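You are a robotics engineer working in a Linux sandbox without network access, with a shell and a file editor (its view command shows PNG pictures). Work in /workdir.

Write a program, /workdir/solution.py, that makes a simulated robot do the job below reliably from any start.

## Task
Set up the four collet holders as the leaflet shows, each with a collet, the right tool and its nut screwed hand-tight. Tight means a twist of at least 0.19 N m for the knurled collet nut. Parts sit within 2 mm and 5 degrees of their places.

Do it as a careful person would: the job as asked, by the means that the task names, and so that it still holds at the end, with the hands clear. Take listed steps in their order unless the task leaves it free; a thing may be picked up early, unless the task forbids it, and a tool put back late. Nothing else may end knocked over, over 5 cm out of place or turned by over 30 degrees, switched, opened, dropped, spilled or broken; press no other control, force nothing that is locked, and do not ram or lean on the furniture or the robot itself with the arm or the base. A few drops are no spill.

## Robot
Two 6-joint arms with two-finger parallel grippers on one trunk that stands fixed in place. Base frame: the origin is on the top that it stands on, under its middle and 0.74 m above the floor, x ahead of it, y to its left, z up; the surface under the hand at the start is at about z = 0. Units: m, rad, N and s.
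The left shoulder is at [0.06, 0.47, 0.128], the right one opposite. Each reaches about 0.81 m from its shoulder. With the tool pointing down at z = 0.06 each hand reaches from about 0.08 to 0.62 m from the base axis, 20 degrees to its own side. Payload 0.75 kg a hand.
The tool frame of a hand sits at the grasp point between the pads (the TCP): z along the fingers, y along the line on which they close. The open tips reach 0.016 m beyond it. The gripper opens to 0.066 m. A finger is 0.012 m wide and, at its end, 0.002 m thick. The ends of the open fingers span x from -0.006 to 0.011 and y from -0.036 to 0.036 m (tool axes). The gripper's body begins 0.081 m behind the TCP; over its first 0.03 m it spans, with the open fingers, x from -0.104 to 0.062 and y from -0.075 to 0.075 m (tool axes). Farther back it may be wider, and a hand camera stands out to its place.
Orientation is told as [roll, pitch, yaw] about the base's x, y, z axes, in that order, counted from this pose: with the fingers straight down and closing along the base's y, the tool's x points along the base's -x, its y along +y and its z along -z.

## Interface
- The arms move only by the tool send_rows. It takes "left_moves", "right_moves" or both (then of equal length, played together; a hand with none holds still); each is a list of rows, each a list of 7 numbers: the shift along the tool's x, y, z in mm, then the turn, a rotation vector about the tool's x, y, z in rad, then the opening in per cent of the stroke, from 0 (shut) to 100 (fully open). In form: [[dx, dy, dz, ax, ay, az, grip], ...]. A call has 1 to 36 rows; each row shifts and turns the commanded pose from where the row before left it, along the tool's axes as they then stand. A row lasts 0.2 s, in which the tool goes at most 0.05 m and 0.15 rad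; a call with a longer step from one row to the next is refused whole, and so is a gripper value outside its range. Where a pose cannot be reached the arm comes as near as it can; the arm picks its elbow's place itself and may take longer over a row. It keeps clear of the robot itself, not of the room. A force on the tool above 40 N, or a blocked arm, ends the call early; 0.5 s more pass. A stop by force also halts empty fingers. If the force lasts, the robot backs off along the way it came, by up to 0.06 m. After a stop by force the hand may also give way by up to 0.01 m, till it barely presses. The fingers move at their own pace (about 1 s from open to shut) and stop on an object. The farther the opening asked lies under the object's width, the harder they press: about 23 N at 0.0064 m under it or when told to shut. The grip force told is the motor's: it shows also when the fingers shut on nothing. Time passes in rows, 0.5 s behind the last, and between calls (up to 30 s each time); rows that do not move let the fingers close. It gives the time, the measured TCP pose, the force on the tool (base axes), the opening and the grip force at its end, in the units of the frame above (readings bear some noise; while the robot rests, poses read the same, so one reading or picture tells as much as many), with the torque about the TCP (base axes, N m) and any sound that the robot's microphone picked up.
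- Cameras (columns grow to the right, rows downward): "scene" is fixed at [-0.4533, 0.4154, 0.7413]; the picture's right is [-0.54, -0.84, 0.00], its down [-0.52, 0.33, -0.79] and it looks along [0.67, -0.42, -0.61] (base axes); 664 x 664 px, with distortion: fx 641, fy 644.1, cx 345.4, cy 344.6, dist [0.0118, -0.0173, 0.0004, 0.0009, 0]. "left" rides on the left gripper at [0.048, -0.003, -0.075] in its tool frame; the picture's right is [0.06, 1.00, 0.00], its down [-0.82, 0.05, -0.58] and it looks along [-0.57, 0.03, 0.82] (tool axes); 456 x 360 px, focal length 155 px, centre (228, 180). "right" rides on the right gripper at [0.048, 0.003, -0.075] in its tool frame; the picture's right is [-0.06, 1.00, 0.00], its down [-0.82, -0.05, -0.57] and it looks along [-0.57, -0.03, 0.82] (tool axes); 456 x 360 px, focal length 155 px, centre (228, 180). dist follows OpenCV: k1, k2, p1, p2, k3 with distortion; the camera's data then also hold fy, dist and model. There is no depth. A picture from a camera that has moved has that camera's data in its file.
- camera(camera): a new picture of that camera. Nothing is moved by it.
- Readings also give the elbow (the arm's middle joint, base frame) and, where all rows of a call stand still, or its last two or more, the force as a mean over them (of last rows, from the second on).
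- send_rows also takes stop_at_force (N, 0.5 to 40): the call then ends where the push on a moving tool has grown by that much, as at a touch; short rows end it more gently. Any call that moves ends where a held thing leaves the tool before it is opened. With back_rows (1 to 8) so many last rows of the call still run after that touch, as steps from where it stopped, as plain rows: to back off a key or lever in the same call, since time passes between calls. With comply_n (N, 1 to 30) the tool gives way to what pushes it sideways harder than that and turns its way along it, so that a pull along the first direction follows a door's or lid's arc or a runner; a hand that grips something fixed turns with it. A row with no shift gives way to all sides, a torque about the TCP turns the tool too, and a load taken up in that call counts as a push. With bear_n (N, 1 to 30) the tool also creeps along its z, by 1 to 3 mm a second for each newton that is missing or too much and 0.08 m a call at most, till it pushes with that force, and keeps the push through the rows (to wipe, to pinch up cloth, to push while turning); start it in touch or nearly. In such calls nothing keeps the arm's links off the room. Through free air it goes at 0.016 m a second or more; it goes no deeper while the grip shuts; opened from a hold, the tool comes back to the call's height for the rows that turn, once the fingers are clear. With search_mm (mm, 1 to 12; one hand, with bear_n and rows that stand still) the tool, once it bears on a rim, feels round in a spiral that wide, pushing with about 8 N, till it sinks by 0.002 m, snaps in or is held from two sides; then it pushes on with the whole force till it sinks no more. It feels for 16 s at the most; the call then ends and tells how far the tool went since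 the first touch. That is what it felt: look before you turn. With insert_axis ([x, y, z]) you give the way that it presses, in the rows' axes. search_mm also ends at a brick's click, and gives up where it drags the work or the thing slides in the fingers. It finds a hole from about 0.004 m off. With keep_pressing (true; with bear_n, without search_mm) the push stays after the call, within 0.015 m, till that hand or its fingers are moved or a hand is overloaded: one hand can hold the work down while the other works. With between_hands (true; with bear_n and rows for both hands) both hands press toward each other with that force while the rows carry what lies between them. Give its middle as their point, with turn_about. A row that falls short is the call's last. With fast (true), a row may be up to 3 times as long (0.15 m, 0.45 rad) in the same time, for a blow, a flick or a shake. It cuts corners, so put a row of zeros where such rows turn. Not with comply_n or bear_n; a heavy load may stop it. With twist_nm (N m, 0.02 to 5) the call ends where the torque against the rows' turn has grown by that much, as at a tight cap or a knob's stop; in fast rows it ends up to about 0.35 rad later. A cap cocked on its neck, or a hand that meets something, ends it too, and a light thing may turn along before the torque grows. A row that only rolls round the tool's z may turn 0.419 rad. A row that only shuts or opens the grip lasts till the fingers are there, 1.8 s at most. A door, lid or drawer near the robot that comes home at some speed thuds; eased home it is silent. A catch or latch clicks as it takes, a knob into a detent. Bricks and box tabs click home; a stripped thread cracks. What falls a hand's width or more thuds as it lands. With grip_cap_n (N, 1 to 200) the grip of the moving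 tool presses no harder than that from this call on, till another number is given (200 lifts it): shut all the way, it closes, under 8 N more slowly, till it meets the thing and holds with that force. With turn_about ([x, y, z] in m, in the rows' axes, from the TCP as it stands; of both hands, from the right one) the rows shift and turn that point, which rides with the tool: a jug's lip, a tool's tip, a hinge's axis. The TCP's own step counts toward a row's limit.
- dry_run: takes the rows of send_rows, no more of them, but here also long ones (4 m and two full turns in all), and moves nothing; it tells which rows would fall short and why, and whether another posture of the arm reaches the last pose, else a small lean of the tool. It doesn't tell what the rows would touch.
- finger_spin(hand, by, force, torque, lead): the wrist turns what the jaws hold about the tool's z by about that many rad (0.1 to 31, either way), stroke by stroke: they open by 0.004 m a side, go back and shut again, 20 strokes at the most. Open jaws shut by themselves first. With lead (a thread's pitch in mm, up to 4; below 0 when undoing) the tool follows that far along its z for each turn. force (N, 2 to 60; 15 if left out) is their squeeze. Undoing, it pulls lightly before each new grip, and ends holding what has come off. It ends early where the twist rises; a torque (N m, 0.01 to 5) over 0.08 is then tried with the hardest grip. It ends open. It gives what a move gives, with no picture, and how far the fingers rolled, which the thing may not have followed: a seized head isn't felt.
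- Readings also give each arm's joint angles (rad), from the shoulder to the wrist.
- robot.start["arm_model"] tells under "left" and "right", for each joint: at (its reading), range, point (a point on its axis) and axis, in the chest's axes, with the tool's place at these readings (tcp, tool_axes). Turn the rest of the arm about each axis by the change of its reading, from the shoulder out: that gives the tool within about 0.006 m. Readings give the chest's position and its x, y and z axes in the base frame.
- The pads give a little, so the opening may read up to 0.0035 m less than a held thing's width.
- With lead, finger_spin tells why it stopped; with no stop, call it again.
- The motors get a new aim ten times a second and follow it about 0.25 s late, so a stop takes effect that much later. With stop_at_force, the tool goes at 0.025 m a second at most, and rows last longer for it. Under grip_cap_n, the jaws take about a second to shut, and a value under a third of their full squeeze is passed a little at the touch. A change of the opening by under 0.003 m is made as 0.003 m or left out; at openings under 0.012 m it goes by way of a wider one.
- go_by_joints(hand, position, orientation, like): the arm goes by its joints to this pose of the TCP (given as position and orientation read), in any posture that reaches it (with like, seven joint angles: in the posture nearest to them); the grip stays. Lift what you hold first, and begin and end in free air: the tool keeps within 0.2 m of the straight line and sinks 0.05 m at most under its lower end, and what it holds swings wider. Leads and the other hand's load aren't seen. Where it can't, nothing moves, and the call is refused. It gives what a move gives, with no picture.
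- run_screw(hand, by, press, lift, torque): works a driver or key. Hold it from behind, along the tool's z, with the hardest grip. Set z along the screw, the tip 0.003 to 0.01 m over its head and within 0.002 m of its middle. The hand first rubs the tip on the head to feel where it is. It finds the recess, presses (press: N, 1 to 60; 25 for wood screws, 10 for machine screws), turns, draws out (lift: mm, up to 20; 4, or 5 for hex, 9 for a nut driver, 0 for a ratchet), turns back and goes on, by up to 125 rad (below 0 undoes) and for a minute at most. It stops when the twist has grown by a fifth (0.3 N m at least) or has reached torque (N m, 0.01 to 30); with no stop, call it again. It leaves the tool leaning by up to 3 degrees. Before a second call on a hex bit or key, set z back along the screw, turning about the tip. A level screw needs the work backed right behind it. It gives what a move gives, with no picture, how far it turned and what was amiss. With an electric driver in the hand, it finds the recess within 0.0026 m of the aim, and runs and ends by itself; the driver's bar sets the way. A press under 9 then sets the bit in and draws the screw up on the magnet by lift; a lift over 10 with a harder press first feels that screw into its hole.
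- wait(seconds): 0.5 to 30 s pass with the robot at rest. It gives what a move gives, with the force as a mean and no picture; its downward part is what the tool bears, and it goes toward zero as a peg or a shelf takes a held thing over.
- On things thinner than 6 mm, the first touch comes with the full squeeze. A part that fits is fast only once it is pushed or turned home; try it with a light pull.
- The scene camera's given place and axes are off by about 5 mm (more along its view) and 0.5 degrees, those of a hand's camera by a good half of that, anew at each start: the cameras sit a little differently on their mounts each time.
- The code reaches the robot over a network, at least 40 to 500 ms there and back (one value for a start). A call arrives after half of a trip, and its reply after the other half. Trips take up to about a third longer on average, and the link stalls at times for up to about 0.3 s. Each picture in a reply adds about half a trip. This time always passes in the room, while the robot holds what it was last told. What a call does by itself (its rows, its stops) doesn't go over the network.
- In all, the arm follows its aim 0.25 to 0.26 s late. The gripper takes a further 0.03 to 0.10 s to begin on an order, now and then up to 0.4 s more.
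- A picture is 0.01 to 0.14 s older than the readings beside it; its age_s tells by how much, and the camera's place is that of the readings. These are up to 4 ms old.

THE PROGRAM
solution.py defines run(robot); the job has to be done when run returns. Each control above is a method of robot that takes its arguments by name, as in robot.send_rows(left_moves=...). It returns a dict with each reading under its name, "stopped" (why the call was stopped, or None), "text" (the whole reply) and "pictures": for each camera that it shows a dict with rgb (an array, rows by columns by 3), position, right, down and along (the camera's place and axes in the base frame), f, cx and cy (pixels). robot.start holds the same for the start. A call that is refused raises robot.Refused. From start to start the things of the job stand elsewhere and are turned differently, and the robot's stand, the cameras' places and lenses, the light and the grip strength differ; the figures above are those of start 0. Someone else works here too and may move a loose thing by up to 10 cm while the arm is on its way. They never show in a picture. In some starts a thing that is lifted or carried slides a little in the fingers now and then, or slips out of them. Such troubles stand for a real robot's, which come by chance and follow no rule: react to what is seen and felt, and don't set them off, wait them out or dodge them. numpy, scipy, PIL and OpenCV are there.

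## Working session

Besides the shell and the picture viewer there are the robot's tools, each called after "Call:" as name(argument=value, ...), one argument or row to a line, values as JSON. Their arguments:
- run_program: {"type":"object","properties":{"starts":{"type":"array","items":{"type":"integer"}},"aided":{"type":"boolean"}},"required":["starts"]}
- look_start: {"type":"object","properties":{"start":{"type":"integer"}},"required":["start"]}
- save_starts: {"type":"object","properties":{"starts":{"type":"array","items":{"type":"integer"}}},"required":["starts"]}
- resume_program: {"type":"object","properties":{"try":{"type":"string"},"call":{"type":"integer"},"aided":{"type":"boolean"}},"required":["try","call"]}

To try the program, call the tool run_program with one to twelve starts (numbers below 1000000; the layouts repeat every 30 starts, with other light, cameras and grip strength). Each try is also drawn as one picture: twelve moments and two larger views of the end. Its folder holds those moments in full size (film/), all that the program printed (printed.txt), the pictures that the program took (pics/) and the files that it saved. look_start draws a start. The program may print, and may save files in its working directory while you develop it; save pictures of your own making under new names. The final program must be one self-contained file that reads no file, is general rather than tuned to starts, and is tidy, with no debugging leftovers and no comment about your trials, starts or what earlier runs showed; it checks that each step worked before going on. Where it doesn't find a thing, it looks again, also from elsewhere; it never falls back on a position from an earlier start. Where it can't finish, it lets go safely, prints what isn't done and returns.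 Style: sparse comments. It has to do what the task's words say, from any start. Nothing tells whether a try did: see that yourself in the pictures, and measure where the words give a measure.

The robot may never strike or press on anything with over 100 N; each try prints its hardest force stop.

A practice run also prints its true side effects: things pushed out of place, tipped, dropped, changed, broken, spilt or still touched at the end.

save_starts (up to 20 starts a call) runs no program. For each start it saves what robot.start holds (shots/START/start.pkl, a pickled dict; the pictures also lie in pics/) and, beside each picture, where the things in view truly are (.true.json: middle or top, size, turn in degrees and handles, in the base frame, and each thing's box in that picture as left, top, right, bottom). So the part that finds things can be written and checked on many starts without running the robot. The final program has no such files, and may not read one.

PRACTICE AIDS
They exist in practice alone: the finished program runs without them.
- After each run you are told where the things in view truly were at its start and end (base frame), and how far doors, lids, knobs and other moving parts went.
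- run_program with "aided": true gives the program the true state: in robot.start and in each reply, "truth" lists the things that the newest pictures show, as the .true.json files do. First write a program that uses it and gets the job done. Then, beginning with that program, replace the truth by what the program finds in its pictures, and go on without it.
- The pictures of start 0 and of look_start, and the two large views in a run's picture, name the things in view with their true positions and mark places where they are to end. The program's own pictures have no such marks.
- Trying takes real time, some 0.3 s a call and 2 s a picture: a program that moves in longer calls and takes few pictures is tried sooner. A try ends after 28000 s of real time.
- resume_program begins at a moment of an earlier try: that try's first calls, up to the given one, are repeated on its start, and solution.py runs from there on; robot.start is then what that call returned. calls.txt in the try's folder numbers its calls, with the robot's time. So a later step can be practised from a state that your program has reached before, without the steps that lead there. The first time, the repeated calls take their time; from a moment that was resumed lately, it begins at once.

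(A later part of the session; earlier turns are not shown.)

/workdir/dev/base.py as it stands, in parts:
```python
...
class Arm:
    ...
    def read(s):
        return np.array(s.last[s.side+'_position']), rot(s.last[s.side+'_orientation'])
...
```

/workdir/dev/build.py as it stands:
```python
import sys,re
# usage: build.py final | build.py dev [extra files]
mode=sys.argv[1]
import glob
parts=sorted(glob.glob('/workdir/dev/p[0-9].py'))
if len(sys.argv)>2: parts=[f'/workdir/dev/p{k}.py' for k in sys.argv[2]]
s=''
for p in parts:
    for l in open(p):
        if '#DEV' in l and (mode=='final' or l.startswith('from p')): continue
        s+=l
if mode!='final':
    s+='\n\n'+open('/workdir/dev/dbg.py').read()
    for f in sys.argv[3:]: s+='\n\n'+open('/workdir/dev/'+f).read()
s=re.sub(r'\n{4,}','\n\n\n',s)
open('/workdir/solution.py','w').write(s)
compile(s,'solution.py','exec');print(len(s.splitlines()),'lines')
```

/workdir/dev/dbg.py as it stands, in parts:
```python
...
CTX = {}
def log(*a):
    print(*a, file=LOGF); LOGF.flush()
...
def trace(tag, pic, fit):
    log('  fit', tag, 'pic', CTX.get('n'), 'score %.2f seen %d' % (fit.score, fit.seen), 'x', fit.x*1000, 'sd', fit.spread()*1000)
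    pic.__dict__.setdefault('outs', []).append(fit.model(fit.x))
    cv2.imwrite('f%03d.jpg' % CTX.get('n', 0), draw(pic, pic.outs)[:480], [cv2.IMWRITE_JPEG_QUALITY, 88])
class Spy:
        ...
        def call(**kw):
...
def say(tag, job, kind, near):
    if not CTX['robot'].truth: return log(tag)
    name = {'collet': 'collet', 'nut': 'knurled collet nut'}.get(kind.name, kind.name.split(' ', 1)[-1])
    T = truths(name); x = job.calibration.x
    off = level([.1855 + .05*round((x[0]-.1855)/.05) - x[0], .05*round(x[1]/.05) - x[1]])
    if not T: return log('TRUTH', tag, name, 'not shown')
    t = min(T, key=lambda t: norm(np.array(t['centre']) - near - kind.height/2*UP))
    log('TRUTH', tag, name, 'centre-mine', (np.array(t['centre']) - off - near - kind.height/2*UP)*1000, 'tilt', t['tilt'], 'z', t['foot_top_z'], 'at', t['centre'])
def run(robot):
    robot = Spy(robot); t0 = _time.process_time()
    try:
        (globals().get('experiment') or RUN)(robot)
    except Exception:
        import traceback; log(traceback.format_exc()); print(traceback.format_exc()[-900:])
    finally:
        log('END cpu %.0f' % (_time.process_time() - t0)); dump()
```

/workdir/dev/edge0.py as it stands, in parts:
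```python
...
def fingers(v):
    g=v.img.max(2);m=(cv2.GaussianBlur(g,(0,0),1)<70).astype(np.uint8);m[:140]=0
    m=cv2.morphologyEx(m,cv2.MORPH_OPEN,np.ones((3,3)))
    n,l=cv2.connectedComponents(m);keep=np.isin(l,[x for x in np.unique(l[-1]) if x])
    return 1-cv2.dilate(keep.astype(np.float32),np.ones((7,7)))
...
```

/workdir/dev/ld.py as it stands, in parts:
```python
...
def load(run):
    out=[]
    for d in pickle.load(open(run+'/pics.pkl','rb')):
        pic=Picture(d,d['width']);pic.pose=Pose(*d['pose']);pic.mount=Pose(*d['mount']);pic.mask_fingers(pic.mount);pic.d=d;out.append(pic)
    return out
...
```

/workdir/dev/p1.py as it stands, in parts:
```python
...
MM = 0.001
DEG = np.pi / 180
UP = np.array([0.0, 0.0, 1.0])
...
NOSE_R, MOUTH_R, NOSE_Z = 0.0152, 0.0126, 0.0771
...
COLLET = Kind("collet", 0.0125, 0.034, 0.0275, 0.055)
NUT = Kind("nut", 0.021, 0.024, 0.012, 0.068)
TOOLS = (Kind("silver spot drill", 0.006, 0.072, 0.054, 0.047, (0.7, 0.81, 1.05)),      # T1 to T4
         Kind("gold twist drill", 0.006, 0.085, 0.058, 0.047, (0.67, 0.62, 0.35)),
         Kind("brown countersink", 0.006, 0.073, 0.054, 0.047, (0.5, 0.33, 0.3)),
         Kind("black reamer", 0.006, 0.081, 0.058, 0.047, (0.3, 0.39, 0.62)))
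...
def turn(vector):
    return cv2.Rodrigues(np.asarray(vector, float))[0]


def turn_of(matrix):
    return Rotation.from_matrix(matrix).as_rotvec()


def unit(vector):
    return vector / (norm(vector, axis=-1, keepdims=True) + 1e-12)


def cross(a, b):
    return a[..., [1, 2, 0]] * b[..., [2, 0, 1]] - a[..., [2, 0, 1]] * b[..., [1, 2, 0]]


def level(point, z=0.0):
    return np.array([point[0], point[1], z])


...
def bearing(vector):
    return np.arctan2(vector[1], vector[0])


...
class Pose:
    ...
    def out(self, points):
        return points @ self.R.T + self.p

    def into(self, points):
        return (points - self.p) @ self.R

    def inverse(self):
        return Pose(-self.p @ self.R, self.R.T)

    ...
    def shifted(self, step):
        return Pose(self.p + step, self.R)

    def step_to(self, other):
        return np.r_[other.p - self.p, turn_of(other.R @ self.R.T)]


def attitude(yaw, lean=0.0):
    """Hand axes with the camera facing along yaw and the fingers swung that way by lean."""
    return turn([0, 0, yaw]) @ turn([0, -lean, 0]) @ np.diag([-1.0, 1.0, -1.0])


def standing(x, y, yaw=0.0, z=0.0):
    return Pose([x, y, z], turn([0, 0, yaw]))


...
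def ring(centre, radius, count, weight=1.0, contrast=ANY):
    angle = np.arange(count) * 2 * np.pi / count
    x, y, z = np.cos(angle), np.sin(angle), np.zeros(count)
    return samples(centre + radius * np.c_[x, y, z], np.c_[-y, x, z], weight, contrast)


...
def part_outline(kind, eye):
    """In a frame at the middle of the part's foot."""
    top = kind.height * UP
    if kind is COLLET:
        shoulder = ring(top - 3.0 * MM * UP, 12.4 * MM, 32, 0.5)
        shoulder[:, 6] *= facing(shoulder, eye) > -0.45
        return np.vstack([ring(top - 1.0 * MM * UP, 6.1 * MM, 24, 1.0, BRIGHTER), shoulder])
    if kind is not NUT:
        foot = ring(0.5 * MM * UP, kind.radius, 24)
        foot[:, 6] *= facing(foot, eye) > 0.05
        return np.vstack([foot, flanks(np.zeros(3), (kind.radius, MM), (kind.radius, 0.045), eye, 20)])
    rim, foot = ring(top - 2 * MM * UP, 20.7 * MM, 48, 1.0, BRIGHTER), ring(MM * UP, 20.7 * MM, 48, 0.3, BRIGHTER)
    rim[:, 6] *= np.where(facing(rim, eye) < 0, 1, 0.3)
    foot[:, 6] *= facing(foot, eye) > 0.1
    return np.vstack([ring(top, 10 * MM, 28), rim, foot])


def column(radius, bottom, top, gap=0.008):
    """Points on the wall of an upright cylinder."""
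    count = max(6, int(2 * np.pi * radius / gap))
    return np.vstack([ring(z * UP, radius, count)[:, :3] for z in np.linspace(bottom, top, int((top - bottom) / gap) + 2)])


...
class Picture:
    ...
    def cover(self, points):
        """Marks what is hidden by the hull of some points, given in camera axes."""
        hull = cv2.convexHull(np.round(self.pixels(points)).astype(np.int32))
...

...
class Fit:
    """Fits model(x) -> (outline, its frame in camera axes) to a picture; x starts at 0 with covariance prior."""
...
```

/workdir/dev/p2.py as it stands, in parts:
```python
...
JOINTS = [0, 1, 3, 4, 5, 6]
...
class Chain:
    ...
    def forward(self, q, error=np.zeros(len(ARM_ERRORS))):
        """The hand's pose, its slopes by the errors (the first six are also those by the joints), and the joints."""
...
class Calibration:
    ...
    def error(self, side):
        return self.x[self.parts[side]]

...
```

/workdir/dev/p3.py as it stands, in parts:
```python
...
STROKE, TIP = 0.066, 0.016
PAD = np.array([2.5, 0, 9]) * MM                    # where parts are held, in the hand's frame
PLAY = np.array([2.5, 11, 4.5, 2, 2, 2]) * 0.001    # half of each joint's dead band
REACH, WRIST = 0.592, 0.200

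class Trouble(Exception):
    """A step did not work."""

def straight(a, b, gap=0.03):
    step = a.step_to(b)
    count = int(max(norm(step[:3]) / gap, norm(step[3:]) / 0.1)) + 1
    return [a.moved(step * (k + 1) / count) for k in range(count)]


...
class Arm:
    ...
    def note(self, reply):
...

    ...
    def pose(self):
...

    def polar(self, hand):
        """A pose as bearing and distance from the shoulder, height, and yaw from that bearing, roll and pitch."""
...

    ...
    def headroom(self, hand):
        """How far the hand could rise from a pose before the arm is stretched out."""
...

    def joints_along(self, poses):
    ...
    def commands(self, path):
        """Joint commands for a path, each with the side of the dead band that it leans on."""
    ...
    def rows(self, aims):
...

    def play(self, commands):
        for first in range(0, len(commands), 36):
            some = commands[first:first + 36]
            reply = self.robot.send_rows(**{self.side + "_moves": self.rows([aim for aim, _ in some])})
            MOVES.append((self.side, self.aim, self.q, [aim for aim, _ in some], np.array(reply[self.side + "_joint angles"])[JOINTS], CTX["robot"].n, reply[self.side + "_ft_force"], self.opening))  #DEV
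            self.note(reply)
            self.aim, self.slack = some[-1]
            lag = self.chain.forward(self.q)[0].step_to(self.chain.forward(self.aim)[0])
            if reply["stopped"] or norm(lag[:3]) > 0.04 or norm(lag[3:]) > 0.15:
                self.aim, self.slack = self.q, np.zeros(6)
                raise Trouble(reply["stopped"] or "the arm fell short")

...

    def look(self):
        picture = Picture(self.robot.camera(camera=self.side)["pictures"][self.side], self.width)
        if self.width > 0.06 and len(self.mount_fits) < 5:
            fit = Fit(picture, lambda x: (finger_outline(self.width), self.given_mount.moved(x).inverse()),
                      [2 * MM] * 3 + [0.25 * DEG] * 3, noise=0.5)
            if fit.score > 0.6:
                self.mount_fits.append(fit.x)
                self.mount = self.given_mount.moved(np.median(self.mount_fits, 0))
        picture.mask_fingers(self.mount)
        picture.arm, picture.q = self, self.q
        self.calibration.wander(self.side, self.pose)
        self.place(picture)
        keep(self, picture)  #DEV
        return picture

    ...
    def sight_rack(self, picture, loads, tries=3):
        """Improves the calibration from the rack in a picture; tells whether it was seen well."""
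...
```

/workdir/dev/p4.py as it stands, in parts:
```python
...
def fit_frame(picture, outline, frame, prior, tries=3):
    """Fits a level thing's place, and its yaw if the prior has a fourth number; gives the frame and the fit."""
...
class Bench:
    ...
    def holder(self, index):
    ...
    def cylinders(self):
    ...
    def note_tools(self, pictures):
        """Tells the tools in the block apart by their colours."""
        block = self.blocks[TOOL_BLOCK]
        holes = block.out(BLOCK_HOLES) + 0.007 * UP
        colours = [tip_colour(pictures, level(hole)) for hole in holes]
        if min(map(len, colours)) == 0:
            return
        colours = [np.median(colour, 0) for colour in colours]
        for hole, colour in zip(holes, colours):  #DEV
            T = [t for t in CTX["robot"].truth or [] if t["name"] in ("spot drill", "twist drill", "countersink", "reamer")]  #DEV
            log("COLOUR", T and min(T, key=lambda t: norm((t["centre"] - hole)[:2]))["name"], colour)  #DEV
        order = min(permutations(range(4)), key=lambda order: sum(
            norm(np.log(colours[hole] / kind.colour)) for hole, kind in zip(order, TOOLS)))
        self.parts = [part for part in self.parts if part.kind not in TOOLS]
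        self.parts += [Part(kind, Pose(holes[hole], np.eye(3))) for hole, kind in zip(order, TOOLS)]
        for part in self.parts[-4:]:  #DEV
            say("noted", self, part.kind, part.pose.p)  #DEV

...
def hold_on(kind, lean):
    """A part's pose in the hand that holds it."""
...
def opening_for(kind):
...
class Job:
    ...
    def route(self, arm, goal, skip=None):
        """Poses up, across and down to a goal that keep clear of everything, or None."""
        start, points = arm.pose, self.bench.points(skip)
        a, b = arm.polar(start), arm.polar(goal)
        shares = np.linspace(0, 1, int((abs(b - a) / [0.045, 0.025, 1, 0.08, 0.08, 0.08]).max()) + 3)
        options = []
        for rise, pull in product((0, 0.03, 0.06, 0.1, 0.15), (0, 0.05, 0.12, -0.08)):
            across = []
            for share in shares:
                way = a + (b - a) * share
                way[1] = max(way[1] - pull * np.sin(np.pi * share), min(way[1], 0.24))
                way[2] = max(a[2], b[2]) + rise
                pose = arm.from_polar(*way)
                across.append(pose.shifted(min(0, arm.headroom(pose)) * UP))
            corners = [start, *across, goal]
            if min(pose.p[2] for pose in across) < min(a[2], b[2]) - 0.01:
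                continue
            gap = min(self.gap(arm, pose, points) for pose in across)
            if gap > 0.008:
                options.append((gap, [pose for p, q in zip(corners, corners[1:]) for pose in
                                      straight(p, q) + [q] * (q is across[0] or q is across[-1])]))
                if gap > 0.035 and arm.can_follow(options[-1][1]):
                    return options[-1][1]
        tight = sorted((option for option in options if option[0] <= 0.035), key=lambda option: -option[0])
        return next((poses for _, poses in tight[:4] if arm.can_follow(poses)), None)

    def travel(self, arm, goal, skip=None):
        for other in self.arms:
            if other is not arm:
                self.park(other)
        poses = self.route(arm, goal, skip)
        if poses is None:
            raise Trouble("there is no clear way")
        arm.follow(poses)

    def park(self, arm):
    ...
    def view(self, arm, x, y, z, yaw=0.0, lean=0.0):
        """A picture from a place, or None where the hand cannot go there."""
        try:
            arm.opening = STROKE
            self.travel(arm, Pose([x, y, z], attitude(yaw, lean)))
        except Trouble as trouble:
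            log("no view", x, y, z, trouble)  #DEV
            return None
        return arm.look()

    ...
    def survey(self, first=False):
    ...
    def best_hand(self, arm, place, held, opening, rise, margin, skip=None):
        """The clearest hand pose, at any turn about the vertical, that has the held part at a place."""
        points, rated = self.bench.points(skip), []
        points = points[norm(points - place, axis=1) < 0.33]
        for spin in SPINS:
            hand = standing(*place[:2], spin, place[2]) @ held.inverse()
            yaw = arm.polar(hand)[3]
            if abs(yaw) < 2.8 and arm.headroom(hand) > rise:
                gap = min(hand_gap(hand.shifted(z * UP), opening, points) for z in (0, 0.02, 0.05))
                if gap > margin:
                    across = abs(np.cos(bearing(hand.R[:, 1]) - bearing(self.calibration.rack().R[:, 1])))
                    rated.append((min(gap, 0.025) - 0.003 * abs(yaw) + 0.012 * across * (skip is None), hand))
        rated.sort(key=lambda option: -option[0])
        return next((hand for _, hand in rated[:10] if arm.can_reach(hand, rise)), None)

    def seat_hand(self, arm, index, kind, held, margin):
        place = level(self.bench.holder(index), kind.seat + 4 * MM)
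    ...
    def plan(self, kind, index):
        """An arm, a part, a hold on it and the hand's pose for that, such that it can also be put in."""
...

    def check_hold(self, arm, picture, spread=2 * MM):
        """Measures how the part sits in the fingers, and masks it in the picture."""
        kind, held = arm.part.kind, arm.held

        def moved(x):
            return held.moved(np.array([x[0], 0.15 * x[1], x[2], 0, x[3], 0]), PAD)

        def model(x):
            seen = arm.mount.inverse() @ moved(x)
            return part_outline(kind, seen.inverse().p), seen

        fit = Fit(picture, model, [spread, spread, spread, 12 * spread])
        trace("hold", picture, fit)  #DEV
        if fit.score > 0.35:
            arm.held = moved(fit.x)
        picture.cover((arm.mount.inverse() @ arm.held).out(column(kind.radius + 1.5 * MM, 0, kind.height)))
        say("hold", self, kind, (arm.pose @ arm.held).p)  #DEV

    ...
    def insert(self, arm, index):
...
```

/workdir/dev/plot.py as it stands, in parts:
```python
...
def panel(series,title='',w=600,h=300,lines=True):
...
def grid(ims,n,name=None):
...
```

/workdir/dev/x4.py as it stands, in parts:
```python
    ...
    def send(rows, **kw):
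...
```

```bash
cd /workdir; grep -v '^  #' runs/016_start7/log.txt | sed -E 's/ +/ /g; s/([0-9]\.[0-9])[0-9]/\1/g' | cut -c1-330 | head -40
```

```text
P (0, 0): [-0.1 0.0 1.1] t1 z89 > [0.7 1.5 0.1] t1 z89 > [0.9 0.9 0.5] t1 z89 > [0.2 1.7 0.2] t1 z89 > [0.3 2. 0.8 ] t1 z89 > [0.8 2.7 0.1] t2 z89
P (1, 0): [2.0 0.4 3.9] t1 z92 > [1.9 0.4 0.4] t1 z89 > [2.0 0.5 0.3] t1 z89 > [1.3 0.5 0.0] t1 z89 > [1.8 1.3 0.5] t1 z89 > [1.9 1.5 0.1] t2 z89
P (-1, 0): [-0.7 0.2 1.8] t1 z90 > [-1.6 0.7 0.2] t1 z89 > [-1.4 1.0 -0.9] t1 z88 > [-1.9 0.3 -1.7] t1 z86 > [-1.8 0.5 -4.4] t1 z84 > [-1.8 0.5 -7.4] t1 z81
P (0, 1): [-0.0 0.1 2.4] t1 z91 > [-1.3 0.0 -1.6] t1 z87 > [-1.6 -0.2 -5.1] t1 z84
P (0, -1): [-0.2 -1.1 3.1] t1 z92 > [-0.5 -1.5 0.7] t1 z89 > [-0.5 -1.3 -1.4] t1 z87 > [-1.3 -0.6 -3.9] t1 z84 > [-1.5 -0.9 -6.9] t1 z82
P (2, 0): [3.2 0.3 0.8] t1 z90 > [ 2.7 -0.3 0.2] t1 z89 > [ 3.1 -0.1 -0.3] t1 z89 > [ 3.4 0.3 -0.1] t1 z89 > [ 3.4 0.4 -0.1] t1 z89 > [3.9 1.1 0.4] t2 z89
P (-2, 0): [-1.8 -0.1 1.8] t0 z90 > [-1.4 0.0 1.4 ] t1 z89 > [-1.5 0.9 1.2] t1 z90 > [-1.6 0.8 -1.2] t1 z87 > [-0.9 0.9 -1.3] t1 z87 > [-1.3 0.4 -5.5] t1 z83
P (0, 2): [-0.0 2.0 4.5] t1 z93 > [1.2 2.6 3.6] t1 z93 > [0.9 2.2 1.4] t1 z90 > [1.3 2.9 1. ] t1 z89 > [1.2 2.8 0.2 ] t1 z89 > [2.0 2.6 0.6] t1 z89
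P (0, -2): [-0.1 -1.8 3.0] t1 z91 > [-0.2 -1.9 1.4 ] t1 z90 > [ 0.1 -1.2 -0.6] t1 z88 > [ 0.0 -1.2 -0.1] t1 z88 > [-0.9 -0.8 -3.1] t1 z86 > [-0.6 -0.3 -3.9] t1 z84
P (3, 0): [3.0 0.1 0.8] t1 z89 > [ 2.8 -0.0 0.5] t1 z89 > [ 3.0 0.2 -0.0] t1 z89 > [4.3 0.3 0.1] t1 z89 > [4.8 1.2 1.2] t1 z89 > [4.7 1.1 0.1] t2 z89
P (-3, 0): [-2.9 -0.3 0.4 ] t0 z89 > [-2.1 -0.9 -1.7] t1 z87 > [-1.9 -0.5 -6.1] t1 z82
P (0, 3): [-0.3 3.1 2.5] t0 z91 > [0.8 2.4 1.1] t1 z90 > [0.9 2.7 0.1] t1 z89 > [0.0 3.3 0.3] t1 z89 > [0.3 3.7 0.2] t1 z89 > [0.4 4.0 0.4] t1 z89
P (0, -3): [ 0.1 -3.2 3.9] t1 z93 > [ 0.0 -3.4 3.3] t1 z92 > [ 0.3 -2.8 0.8] t1 z89 > [ 0.5 -2.5 0.2] t1 z89 > [ 0.5 -2.5 -0.1] t1 z89 > [ 0.7 -2.1 0.4] t1 z89
END cpu 1
```

```bash
cd /workdir && cat > dev/an9.py <<'E'
import sys;sys.path.insert(0,'/workdir/dev')
import pickle,numpy as np
from plot import *
M=pickle.load(open(sys.argv[1]+'/moves.pkl','rb'))
a,b=int(sys.argv[2]),int(sys.argv[3]);M=M[a:b]
A=np.array([m[3][-1] for m in M]);Q=np.array([m[4] for m in M])
ims=[]
for j in range(6):
    off=np.median(A[:,j]-Q[:,j]);q0=np.median(Q[:,j])
    ims.append(panel([(A[:,j]-off-q0)*1000,(Q[:,j]-q0)*1000],'joint %d aim(blue) q(red) off %.1f'%(j,off*1000),w=780,h=320))
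grid(ims,2,'/workdir/v/a.png')
E
python3 dev/an9.py runs/016_start7 0 60
```

```text
(no output)
```

View /workdir/v/a.png

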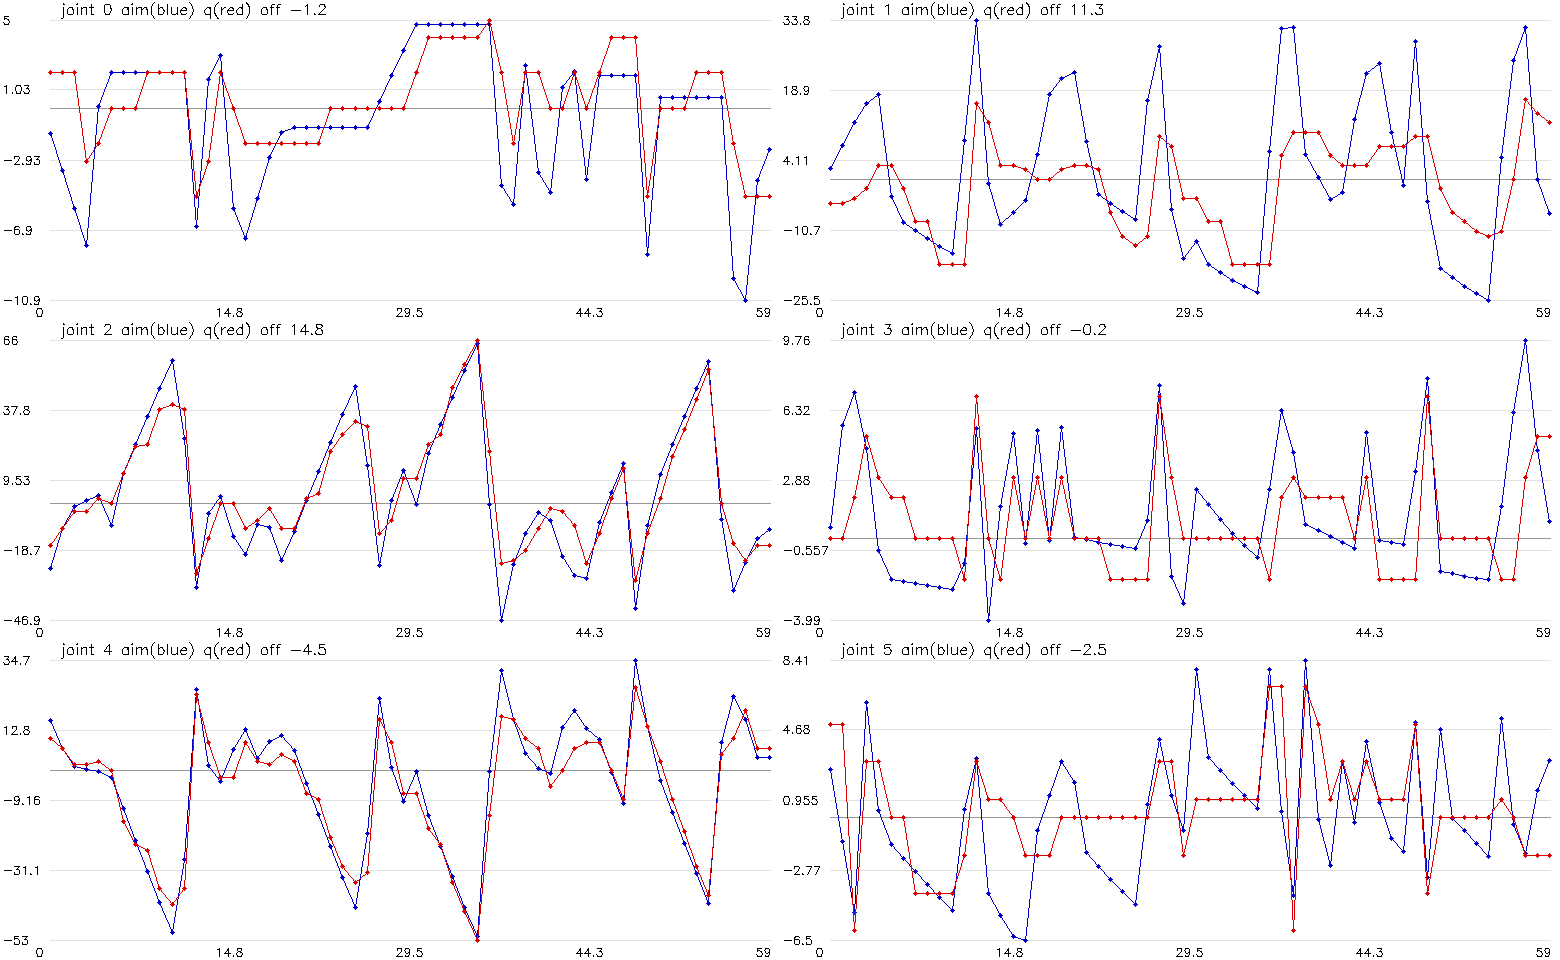

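```bash
cd /workdir && for s in 0 1 7 11; do grep -E '^(PLAN|held|TRUTH hold|  fit hold)' runs/014_start$s/log.txt | sed -E 's/ +/ /g; s/([0-9]\.[0-9])[0-9]/\1/g' | awk '/^PLAN/{printf "\n%s %s:",$2,($2=="collet"||$2=="nut")?$6:($2=="brown"||$2=="black")?$7:$8;k=0} /^held/{printf " %s",$0} /fit hold/{k++; if(k<3){sub(/ sd.*/,"");sub(/.*score/,"");sub(/seen [0-9]+ x/,"");printf " |%s",$0}} /TRUTH hold/{if(k==2){sub(/.*mine/,"");sub(/ z .*/,"");printf " T%s",$0}}' | grep held; done; grep -E '^(STROKE|gaps|TRUTH stroke)' runs/014_start0/log.txt | sed 's/knurled collet nut centre-mine//' | cut -c1-110 | head -32; grep -B4 -m3 'tight 1' runs/014_start0/log.txt | cut -c1-130
```

```text
collet 10: held [-0.1 -0. -1.1] | 0.7  [ 1.0 0.8 -2.3 -14.4] | 0.8  [-0.1 0.6 1.3 8.2] T [ 2.0 -2.9 -2.8] tilt 2
collet 0: held [ 1.1 0. -1.4] | 0.5  [ 0.7 0.7 -1.0 -2.4 ] | 0.7  [-0.8 0.2 0.7 4.3] T [ 0.5 -1.4 -1.6] tilt 1
collet 0: held [-0.5 0. -0.0] | 0.7  [-0.0 0.6 0.0 1.5] | 0.8  [-0.1 -0.0 0.0 1.7] T [ 0.0 -1.7 -0.1] tilt 1
collet 0: held [-0.6 0. -0.8] | 0.5  [ 1.0 0.6 -1.3 -6.2] | 0.7  [-0.1 0.1 0.0 -0.2 ] T [-0.2 -0.5 -1.9] tilt 1
silver 38: held [-1.5 0. -0.8] | 0.8  [ 0.1 1.8 0.3 -3.1] | 0.6  [ 0.5 -0.3 0.0 2.5] T [ 0.6 -0.6 1.7] tilt 1
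gold 20: held [-0.2 0. 1.8] | 0.8  [-0.4 -1.6 1.2 -3.9] | 0.8  [0.9 0.7 0.8 9.5] T [-1.6 1.5 2.1] tilt 2
brown 0: held [-0.8 0. -0.7] | 0.7  [-1.5 0.2 0.6 -4.5] | 0.7  [ 1.7 0.2 0.9 18.9] T [ 1.1 -0.4 1.9] tilt 1
black 0: held [-0.5 0. 0.3] | 0.7  [-0.6 -0.1 1.0 4.0] | 0.8  [-0.4 0.2 0.1 -0.9] T [-1.9 0.2 2.0] tilt 0
nut 0: held [-0.4 0. -1.2] | 0.8  [-0.1 0.2 0.0 7.5] | 0.7  [0.0 0.1 0.0 2.5] T [-0.1 -0.3 -0.3] tilt 0
nut -10: held [-0.8 -0. 0.1] | 0.7  [ 0.1 -0.6 -0.3 8.6] | 0.7  [-0.0 0.2 0.2 5.8] T [-0.1 0.3 -0.5] tilt 1
nut 0: held [-0.1 0. -0.4] | 0.8  [ 0.0 1.1 -0.1 6.8] | 0.7  [-0.0 -0.3 0.1 3.8] T [-0.3 -1.1 -1.2] tilt 1
nut 20: held [0.9 0. 0.4 ] | 0.8  [ -0.4 0.6 0.5 -12.3 ] | 0.6  [-0.1 0.4 0.0 -2.2] T [ 0.9 0.5 -0.5] tilt 1
collet 20: held [ 1.0 -0. -1.0] | 0.7  [ 0.2 -0.6 -0.7 -8.9] | 0.6  [ 0.1 0.3 0.1 -0.4] T [-0.7 -3.7 -1.7] tilt 1
collet 0: held [ 0.2 -0. 1.8] | 0.4  [ 0.5 -0.2 -1.8 -7.4] | 0.6  [-0.1 0.6 0.8 4.1] T [ 0.5 -0.5 -3.8] tilt 2
collet 0: held [-0.0 0. -0.4 ] | 0.6  [ 0.6 0.0 -1. -3.1] | 0.6  [-0.5 -0.2 0.4 3.1] T [ 1.9 -0.8 -2.5] tilt 1
collet 0: held [ 0.2 -0. 1.0] | 0.6  [ 0.3 -0.0 -0.3 -0.6] | 0.6  [-0.2 -0.0 0.3 3.0] T [ 2.1 -0.3 -1.9] tilt 2
silver 30: held [ 0.0 -0. -1.2] | 0.8  [-0.1 -1.1 -0.5 2. ] | 0.7  [ 0.1 -0.1 0.2 2.3] T [-2.1 0.9 1.6] tilt 1
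gold 0: held [ 1.6 -0. 2.3] | 0.7  [-0.6 -1.8 0.8 5.4] | 0.7  [-0.3 -0.1 0.1 2.5] T [2.0 0.3 2.3] tilt 1
gold 0: held [ 0.9 -0. 0.0] | 0.5  [-1.9 -3.0 -0.5 -9.6] | 0.2  [ 1.9 -0.9 0.1 11.2] T [ -2.1 6.1 -49.4] tilt 4
brown 0: held [ 0.4 -0. 2.1] | 0.8  [-1.1 -0.9 0.4 -2.8] | 0.8  [0.2 0.1 0.2 4.5] T [ 92.9 93.7 -131.5] tilt 88
collet 45: held [ 1.6 -0. 2.1] | 0.6  [ 0.0 -0.6 -0.2 3.9] | 0.6  [-0.1 -0.3 0.1 9.0] T [-2.2 -1.2 0.5] tilt 3
collet 20: held [ 0.5 0. -0.5] | 0.7  [ 0.0 -0.1 -0.0 2.9] | 0.8  [-0.0 0.2 0.1 2.5] T [-1.3 -1.1 -0.9] tilt 1
collet 0: held [ 1.2 -0. 1.8] | 0.6  [ 0.4 0.2 -0.3 -1.3] | 0.7  [-0.7 -0.7 0.6 2.9] T [-2.2 -0.4 -2.6] tilt 1
collet 0: held [ 0.9 -0. -1.7] | 0.6  [ 0.4 -0.0 -0.6 -1.5 ] | 0.7  [ 0.0 -0.3 -0.1 -0.5] T [ 0.9 -1.3 -3.6] tilt 1
silver 20: held [-0.8 0. -1.1] | 0.8  [-0.9 0.1 0.5 -3.4] | 0.9  [ 0.0 -0.1 0.2 0.0] T [-3.1 0.1 0.8] tilt 1
gold 0: held [-1.8 -0. -1.1] | 0.8  [-0.6 -0.2 0.7 -0.7 ] | 0.7  [-0.0 -0.6 -0.0 -0.2] T [-2.1 -0.1 1.0] tilt 1
gold 0: held [-0.3 -0. -1.4] | 0.8  [-0.9 -0.2 0.5 -0.7] | 0.8  [ 0.1 -0.2 0.2 3.0] T [ -98.6 59.4 -139.8] tilt 90
brown 0: held [-0.8 -0. -0.9] | 0.6  [-1.5 -0.6 0.4 -6.2 ] | 0.8  [ 0.0 -1.0 0.2 1.2] T [-1.5 -0.6 0.1] tilt 1
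collet 10: held [-0.2 -0. -0.2] | 0.8  [ 0.3 -0.5 -0.4 -0.3] | 0.8  [ 0.1 -0.2 -0.3 2.2] T [ 0.5 -0.5 -0.2] tilt 1
collet 30: held [0.2 0. 0.7] | 0.7  [-0.0 1.2 0.2 4.1] | 0.7  [-0.0 0.5 0.0 0.4] T [-1.7 -1.4 1.5] tilt 2
collet 0: held [-0.2 0. 0.0] | 0.6  [ 0.3 0.5 -0.6 -2.3] | 0.6  [ 0.1 0.5 -0.3 0.2] T [-2.6 -1.2 -2.4] tilt 1
collet 0: held [-0.4 0. -0.7] | 0.6  [ 0.4 0.4 -0.7 -4.8] | 0.5  [-0.0 0.0 -0.2 1.5] T [-2.2 0.5 -2.9] tilt 1
silver 20: held [-0.7 -0. -2.3] | 0.6  [-1. -3.4 -0.1 -4.8 ] | 0.5  [-0.3 0.4 0.2 -1.3 ] T [-2.9 -0.3 0.9] tilt 2
gold 0: held [ 0.2 0. -0.9] | 0.7  [-1.1 -0.1 1.2 2.7] | 0.7  [ 0.1 -0.0 0.2 3.3] T [-2.7 -0.7 2.6] tilt 1
brown 0: held [-1.7 0. -0.8] | 0.6  [-1.8 1.6 0.7 -4.6] | 0.7  [ 0.2 -0.2 0.3 3.8] T [-0.9 -0.9 2.1] tilt 1
brown 0: held [0.5 0. 0.1] | 0.6  [-1.9 0.4 0.7 -6.6] | 0.6  [-0.8 -0.0 0.0 -4.9] T [-165.9 -107.3 -140.9 ] tilt 88
gaps [8.05 8.14 8.02 8.02 8.15 8.05 8.   8.08 8.11 8.01 8.03 8.18]
STROKE turned 5.5 twist 0.03 tight 0
TRUTH stroke  [-0.67  0.    3.  ] tilt 0 z [0.071, 0.095] at [0.285, 0.17, 0.083]
STROKE turned 11.0 twist 0.02 tight 0
TRUTH stroke  [-0.67  0.    2.  ] tilt 0 z [0.07, 0.094] at [0.285, 0.17, 0.082]
STROKE turned 16.5 twist 0.05 tight 0
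TRUTH stroke  [-0.67  0.    1.  ] tilt 0 z [0.069, 0.093] at [0.285, 0.17, 0.081]
STROKE turned 19.0 twist 0.34 tight 1
TRUTH stroke  [-0.67  0.   -0.  ] tilt 0 z [0.068, 0.092] at [0.285, 0.17, 0.08]
STROKE turned 20.0 twist 0.29 tight 2
TRUTH stroke  [-0.67  0.   -0.  ] tilt 0 z [0.068, 0.092] at [0.285, 0.17, 0.08]
gaps [8.07 8.   8.06 8.14 8.01 8.02 8.15 8.05 8.   8.08 8.1  8.  ]
STROKE turned 5.5 twist 0.0 tight 0
TRUTH stroke  [-0.57  0.    3.  ] tilt 0 z [0.071, 0.095] at [0.285, 0.09, 0.083]
STROKE turned 11.0 twist 0.03 tight 0
TRUTH stroke  [-0.57  0.    2.  ] tilt 0 z [0.07, 0.094] at [0.285, 0.09, 0.082]
STROKE turned 16.5 twist 0.09 tight 0
TRUTH stroke  [-0.57  0.    1.  ] tilt 0 z [0.069, 0.093] at [0.285, 0.09, 0.081]
STROKE turned 19.0 twist 0.34 tight 1
TRUTH stroke  [-0.57  0.   -0.  ] tilt 0 z [0.068, 0.092] at [0.285, 0.09, 0.08]
STROKE turned 19.5 twist 0.32 tight 2
TRUTH stroke  [-0.57  0.   -0.  ] tilt 0 z [0.068, 0.092] at [0.285, 0.09, 0.08]
gaps [8.05 8.15 8.02 8.02 8.15 8.05 8.   8.08 8.11 8.01 8.03 8.19]
STROKE turned 5.5 twist 0.03 tight 0
TRUTH stroke  [-0.43 -0.    4.  ] tilt 0 z [0.072, 0.096] at [0.285, 0.01, 0.084]
STROKE turned 11.0 twist 0.02 tight 0
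TRUTH stroke  [-0.43 -0.    2.  ] tilt 0 z [0.07, 0.094] at [0.285, 0.01, 0.082]
STROKE turned 16.5 twist 0.05 tight 0
TRUTH stroke  [-0.43 -0.    1.  ] tilt 0 z [0.069, 0.093] at [0.285, 0.01, 0.081]
STROKE turned 21.0 twist 0.42 tight 1
TRUTH stroke  [-0.43 -0.   -0.  ] tilt 0 z [0.068, 0.092] at [0.285, 0.01, 0.08]
STROKE turned 21.5 twist 0.41 tight 2
  #566 send_rows l 5  t 791.0 p [289.1 166.5  85.8] F [4.2, -4.3, 0.2] w 0.0415 22.5  tw 0.12 
  #567 send_rows l 5  t 792.9 p [289.2 166.   85.8] F [8.2, -10.2, -1.3] w 0.0415 22.9  tw 0.1 
  #568 send_rows l 6  t 794.9 p [288.9 165.2  85.9] F [8.8, -13.7, -1.4] w 0.0415 22.9  tw 0.13 
  #569 send_rows l 5  t 796.7 p [286.7 166.8  85.6] F [5.6, -8.6, 0.0] w 0.0401 20.5  tw 0.34 
STROKE turned 19.0 twist 0.34 tight 1
--
  #686 send_rows l 5  t 1010.6 p [287.7  85.2  85.9] F [7.1, -9.8, 0.1] w 0.0415 22.5  tw 0.07 
  #687 send_rows l 5  t 1012.5 p [287.7  84.5  85.9] F [7.7, -13.5, -0.2] w 0.0415 22.6  tw 0.1 
  #688 send_rows l 6  t 1014.5 p [287.6  84.2  85.9] F [8.2, -14.7, -1.0] w 0.0415 22.8  tw 0.18 
  #689 send_rows l 6  t 1016.6 p [285.6  86.3  85.4] F [5.2, -11.3, 0.8] w 0.0403 20.3  tw 0.34 
STROKE turned 19.0 twist 0.34 tight 1
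--
  #800 send_rows l 5  t 1230.8 p [286.    3.1  83.3] F [6.8, -16.3, -5.2] w 0.0401 22.8  tw 0.06 
  #801 send_rows l 6  t 1232.9 p [285.6   3.2  83.2] F [6.4, -18.3, -3.3] w 0.0401 23.0  tw 0.06 
  #802 send_rows l 5  t 1234.7 p [285.4   3.5  83.2] F [-0.8, -2.2, -5.6] w 0.0401 22.9  tw 0.1 
  #803 send_rows l 6  t 1236.8 p [286.1   4.4  82.9] F [-1.2, 1.9, 0.1] w 0.0405 23.6  tw 0.42 
STROKE turned 21.0 twist 0.42 tight 1
```

```bash
cd /workdir
python3 - <<'E'
s=open('/workdir/dev/p3.py').read()
s=s.replace('''REACH, WRIST''','''STICKY = np.array([0.1, 0.08, 0.01, 0.002, 0.002, 0.002])    # how much each joint is spared in small moves
REACH, WRIST''',1)
s=s.replace("def straight(a, b, gap=0.03):","def straight(a, b, gap=0.036):").replace("norm(step[3:]) / 0.1)) + 1","norm(step[3:]) / 0.125)) + 1")
a=s.index("    def play(self, commands):");b=s.index("    def look(self):")
s=s[:a]+'''    def send(self, rows, aim, slack):
        reply = self.robot.send_rows(**{self.side + "_moves": rows})
        MOVES.append((self.side, self.aim, self.q, [aim], np.array(reply[self.side + "_joint angles"])[JOINTS], CTX["robot"].n, reply[self.side + "_ft_force"], self.opening))  #DEV
        self.note(reply)
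        self.aim, self.slack = aim, slack
        lag = self.chain.forward(self.q)[0].step_to(self.chain.forward(aim)[0])
        if reply["stopped"] or norm(lag[:3]) > 0.04 or norm(lag[3:]) > 0.15:
            self.aim, self.slack = self.q, np.zeros(6)
            raise Trouble(reply["stopped"] or "the arm fell short")
        if self.part and self.width < self.part.kind.radius:
            raise Trouble(f"the {self.part.kind.name} slipped out")

    def play(self, commands):
        for first in range(0, len(commands), 36):
            some = commands[first:first + 36]
            self.send(self.rows([aim for aim, _ in some]), *some[-1])

    def follow(self, poses):
        path = self.joints_along(poses)
        if path is None:
            raise Trouble("a pose is out of reach")
        self.play(self.commands(path))

    def move(self, goal, gap=0.02):
        self.follow(straight(self.pose, goal, gap))

    def rise(self, height, gap=0.02):
        self.move(self.pose.shifted(min(height, self.headroom(self.pose) + 0.01) * UP), gap)

    def miss(self, goal):
        """The step from the held part's foot, or else from the pads, to where that lies at a goal."""
        hand, point = self.pose, self.held.p if self.part else PAD
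        return np.r_[goal.out(point) - hand.out(point), turn_of(goal.R @ hand.R.T)]

    def nudge(self, goal):
        """A small move, made mostly by the elbow and wrist, as the shoulder sticks and jumps."""
        hand, slopes, _ = self.chain.forward(self.q, self.calibration.error(self.side))
        J, weight = slopes[:, :6], np.array([1, 1, 0.5, 0.05, 0.05, 0.05])
        J[:3] += cross(J[3:].T, hand.R @ (self.held.p if self.part else PAD)).T
        step = np.linalg.lstsq(np.vstack([J * weight[:, None], np.diag(STICKY)]),
                               np.r_[self.miss(goal) * weight, np.zeros(6)], rcond=None)[0]
        self.play(self.commands([self.q + step]))

    def settle(self, goal, within=0.7 * MM):
        for _ in range(6):
            miss = self.miss(goal)
            if norm(miss[:3]) > 5 * MM or norm(miss[3:]) > 1.5 * DEG:
                self.move(goal)
            elif norm(miss[:3] * [1, 1, 0.4]) > within:
                self.nudge(goal)
            else:
                break

    def roll(self, angle, sink=0.0):
        """Turns the wrist alone; screwing in is positive."""
        count = int(abs(angle) / 0.41) + 1
        hand = self.chain.forward(self.aim)[0] @ Pose(sink * UP, turn(angle * UP))
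        aim = self.chain.inverse(hand, self.aim - angle * np.eye(6)[5])
        row = [0, 0, sink / MM / count, 0, 0, angle / count, 100 * self.opening / STROKE]
        self.send([[float(value) for value in row]] * count, self.aim if aim is None else aim, self.slack)

    def grip(self, opening):
        self.opening = opening
        self.play([(self.aim, self.slack)])

'''+s[b:]
open('/workdir/dev/p3.py','w').write(s)

s=open('/workdir/dev/p1.py').read()
s=s.replace("foot = ring(0.5 * MM * UP, kind.radius, 24)","foot = ring(MM * UP, kind.radius - 0.6 * MM, 24)")
open('/workdir/dev/p1.py','w').write(s)

s=open('/workdir/dev/p4.py').read()
s=s.replace("[0.045, 0.025, 1, 0.08, 0.08, 0.08]).max()) + 3)","[0.06, 0.03, 1, 0.1, 0.1, 0.1]).max()) + 3)")
s=s.replace('''            if min(pose.p[2] for pose in across) < min(a[2], b[2]) - 0.01:
                continue
''','')
s=s.replace('''    def travel(self, arm, goal, skip=None):
        for other in self.arms:
            if other is not arm:
                self.park(other)
''','''    def make_way(self, arm):
        for other in self.arms:
            if other is not arm:
                self.park(other)

    def travel(self, arm, goal, skip=None):
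        self.make_way(arm)
''')
s=s.replace('''            arm.opening = STROKE
            self.travel(arm, Pose([x, y, z], attitude(yaw, lean)))
''','''            goal, arm.opening = Pose([x, y, z], attitude(yaw, lean)), STROKE
            while arm.headroom(goal) < 0.01:
                goal = goal.shifted(0.01 * unit(level(arm.shoulder - goal.p)))
            self.travel(arm, goal)
''')
s=s.replace('''        rated.sort(key=lambda option: -option[0])
''','''        rated.sort(key=lambda option: -option[0])
        if rated:
            self.make_way(arm)
''')
a=s.index("    def check_hold");
s=s[:a]+'''    def check_hold(self, arm, picture, spread=3 * MM):
        """Measures whether the part has slid in the fingers."""
        kind, held = arm.part.kind, arm.held

        def moved(x):
            return held.moved(np.array([x[0], 0.1 * x[1], x[2], 0, x[3], 0]), PAD)

        def model(x):
            seen = arm.mount.inverse() @ moved(x)
            return part_outline(kind, seen.inverse().p), seen

        fit = Fit(picture, model, [spread / 2, spread, spread, 12 * spread])
        trace("hold", picture, fit)  #DEV
        log("HOLD", kind.name, "foot moved", (moved(fit.x).p - held.p) * 1000, "score %.2f" % fit.score)  #DEV
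        if fit.score > 0.5 and norm(moved(fit.x).p - held.p) > 3 * MM:
            arm.held = moved(fit.x)
        say("hold", self, kind, (arm.pose @ arm.held).p)  #DEV

    def pick(self, arm, part, held, hand):
        bench, kind = self.bench, part.kind

        def grasp(rise):
            return Pose(part.pose.p + rise * UP - hand.R @ held.p, hand.R)

        def locate(spread):
            if not bench.locate(arm.look(), part, spread):
                bench.parts.remove(part)
                raise Trouble(f"the {kind.name} is not where it was")
            say("located", self, kind, part.pose.p)  #DEV

        clear = kind.height - kind.hold + 0.014
        arm.opening = opening_for(kind)
        self.travel(arm, grasp(clear + min(0.035, arm.headroom(hand) - clear)), part)
        locate(8 * MM)
        arm.settle(grasp(clear), 2 * MM)
        arm.move(grasp(0), 0.01)
        locate(3 * MM)
        arm.settle(grasp(0))
        arm.grip(0)
        if abs(arm.width - 2 * kind.radius + MM) > 3 * MM:
            raise Trouble(f"the {kind.name} was missed")
        bench.locate(arm.look(), part, 1.5 * MM)
        bench.parts.remove(part)
        spot = arm.pose.into(part.pose.p + kind.hold * UP) * [1, 0, 1]
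        arm.part, arm.held = part, Pose(spot - kind.hold * held.R[:, 2], held.R)
        log("held", (arm.held.p - held.p) * 1000, "y", arm.pose.into(part.pose.p + kind.hold * UP)[1] * 1000)  #DEV
        say("gripped", self, kind, (arm.pose @ arm.held).p)  #DEV
        arm.follow([arm.pose.shifted(z * UP) for z in (0.005, 0.012, 0.02, 0.03, 0.045)])
        self.check_hold(arm, arm.look())  #DEV

    def sight(self, arm, picture):
        if arm.part:
            kind = arm.part.kind
            picture.cover((arm.mount.inverse() @ arm.held).out(column(kind.radius + 1.5 * MM, 0, kind.height)))
        if not arm.sight_rack(picture, self.bench.cylinders()):
            log("RACK NOT SEEN")  #DEV

    def lower(self, arm, over, mouth, end):
        """Lowers the held part till it is at the end or stands on something; gives its foot's height."""
        z, push = (arm.pose @ arm.held).p[2], 0.0
        while z > end + 1.5 * MM and push < 0.01:
            step = min(z - end, 0.003 if abs(z - mouth - MM) < 0.007 else np.clip(z - mouth - 0.005, 0.008, 0.012))
            if z > mouth + MM:
                (arm.nudge if step < 0.004 else arm.move)(over(z - step))
            elif step < 0.004:
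                arm.nudge(arm.pose.shifted(-step * UP))
            else:
                arm.move(arm.pose.shifted(-step * UP), 0.004)
            before, z = z, (arm.pose @ arm.held).p[2]
            push = max(0.0, push + step - (before - z))
            log("   lower z %.1f push %.1f" % (z * 1000, push * 1000), "off", -arm.miss(over(z))[:2] * 1000, "tilt", arm.miss(over(z))[3:5] / DEG)  #DEV
        return z

    def insert(self, arm, index):
        bench, kind = self.bench, arm.part.kind
        hand = self.seat_hand(arm, index, kind, arm.held, 0.004)
        if hand is None:
            raise Trouble(f"T{index + 1} cannot be reached")
        aside = np.zeros(3)

        def over(z):
            R = Rotation.align_vectors([UP], [hand.R @ arm.held.R[:, 2]])[0].as_matrix() @ hand.R
            return Pose(level(bench.holder(index), z) + aside - R @ arm.held.p, R)

        rim = self.rim(index)
        mouth = NOSE_Z + 0.003 if kind is NUT else rim
        end = kind.seat + (0.005 if kind is NUT else 0.002)
        self.travel(arm, over(rim + min(0.022, arm.headroom(over(rim)))))
        picture = arm.look()
        self.check_hold(arm, picture)
        self.sight(arm, picture)
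        ahead, across = hand.R[:, 1][[1, 0, 2]] * [-1, 1, 0], level(hand.R[:, 1])
        for x, y in ((0, 0), (2, 0), (-2, 0), (0, 2), (0, -2), (4, 0), (-4, 0)):
            aside = (x * ahead + y * across) * MM
            arm.settle(over(rim + 0.007), 1.5 * MM)
            self.sight(arm, arm.look())
            arm.settle(over(rim + 0.006))
            say("over", self, kind, level(bench.holder(index), (arm.pose @ arm.held).p[2]))  #DEV
            z = self.lower(arm, over, mouth, end)
            if z < (mouth + end) / 2 + MM:
                break
            log("BLOCKED at", z)  #DEV
            arm.move(arm.pose.shifted((rim + 0.007 - z) * UP), 0.005)
        else:
            raise Trouble(f"the {kind.name} does not go into T{index + 1}")
        self.sight(arm, arm.look()); aside = np.zeros(3); e = arm.miss(over(z))[:3]  #DEV
        log("ERR", kind.name, arm.side, "lean %.0f" % (np.arccos(-hand.R[2, 2]) / DEG), np.array([e @ ahead, e @ across]) * 1000, "tilt", np.array([arm.miss(over(z))[3:] @ ahead, arm.miss(over(z))[3:] @ across]) / DEG)  #DEV
        say("down", self, kind, level(bench.holder(index), z))  #DEV
        arm.part = None
        arm.grip(opening_for(kind))
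        arm.rise(0.02)
        bench.loads[index].append(kind)
        picture = arm.look()
        self.sight(arm, picture)
        if kind not in TOOLS:
            frame, fit = fit_frame(picture, lambda eye: part_outline(kind, eye), standing(*bench.holder(index)[:2], z=kind.seat), [MM, MM, 4 * MM])
            log("SEATFIT", kind.name, fit.x * 1000, "%.2f" % fit.score)  #DEV
        say("SEATED", self, kind, level(bench.holder(index), kind.seat))  #DEV

    def tighten(self, index):
        bench, held = self.bench, hold_on(NUT, 0)
        arm = min(self.arms, key=lambda arm: norm(arm.shoulder - bench.holder(index)))
        radial = bearing(bench.holder(index) - arm.shoulder)

        def hand(yaw, z):
            return standing(*bench.holder(index)[:2], radial + yaw, z) @ held.inverse()

        arm.opening = opening = 2 * NUT.radius + 0.01
        z = NUT.seat + 0.0045
        if norm(arm.pose.p - hand(0, z).p) > 0.04 or arm.pose.R[2, 2] > -0.99:
            self.travel(arm, hand(-radial, z + 0.02))
            self.sight(arm, arm.look())
        arm.settle(hand(arm.polar(arm.pose)[3], z), 1.5 * MM)
        turned, tight = 0.0, False
        while turned < 36:
            arm.roll(arm.q[5] - 2.8)
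            arm.settle(hand(arm.polar(arm.pose)[3], z), 1.2 * MM)
            arm.grip(0)
            peak = 0
            for _ in range(5 * tight):
                arm.roll(0.05)
                peak = max(peak, arm.twist)
            if peak > 0.28:
                break
            tight = False
            while arm.q[5] > -2.5 and not tight:
                angle = min(np.clip(17.5 - turned, 0.4, 2.0), arm.q[5] + 2.85)
                arm.roll(angle, 0.3 * MM * angle)
                turned, tight = turned + angle, arm.twist > 0.22
            log("STROKE turned %.1f" % turned, "twist", arm.twist, "tight", tight)  #DEV
            arm.grip(opening)
            z = NUT.seat + max(0, 0.0045 - turned * 0.24 * MM)
        arm.grip(opening)
        log("TIGHT turned %.1f" % turned, "peak", peak)  #DEV
        arm.rise(0.03)
        say("tight", self, NUT, level(bench.holder(index), NUT.seat))  #DEV

    def mount(self, kind, index):
        for attempt in range(3):
            arm = None
            try:
                arm, part, held, hand = self.plan(kind, index)
                self.pick(arm, part, held, hand)
                self.insert(arm, index)
                return
            except Trouble as trouble:
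                log("TROUBLE", kind.name, index, trouble)  #DEV
                print("TROUBLE", kind.name, index, trouble)  #DEV
                if arm:
                    arm.look()
                    if arm.part:
                        say("trouble", self, kind, np.zeros(3))  #DEV
                        if arm.width < kind.radius:  #DEV
                            arm.part = None; self.survey()  #DEV
                        raise
                    arm.grip(opening_for(kind))
                    arm.rise(0.05)
                self.survey()
        raise Trouble(f"T{index + 1} has no {kind.name}")

    def run(self):
        self.survey(first=True)
        for index in (3, 2, 1, 0):
            self.mount(COLLET, index)
        for index in range(4):
            self.mount(TOOLS[index], index)
        for index in range(4):
            self.mount(NUT, index)
            self.tighten(index)
        for arm in self.arms:
            self.park(arm)


def run(robot):
    Job(robot).run()
'''
s=s.replace('''        order = min(permutations(range(4)), key=lambda order: sum(
            norm(np.log(colours[hole] / kind.colour)) for hole, kind in zip(order, TOOLS)))
''','''        kinds = [kind for kind, load in zip(TOOLS, self.loads) if kind not in load]
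        order = min(permutations(range(4), len(kinds)), key=lambda order: sum(
            norm(np.log(colours[hole] / kind.colour)) for hole, kind in zip(order, kinds)))
''').replace("for hole, kind in zip(order, TOOLS)]\n        for part in self.parts[-4:]:","for hole, kind in zip(order, kinds)]\n        for part in self.parts[-len(kinds):]:")
open('/workdir/dev/p4.py','w').write(s)
s=open('/workdir/dev/dbg.py').read()
s=s.replace("print(traceback.format_exc()[-900:])","print(traceback.format_exc().splitlines()[-1])")
open('/workdir/dev/dbg.py','w').write(s)
E
python3 dev/build.py dev 1234
```

```text
1408 lines
```

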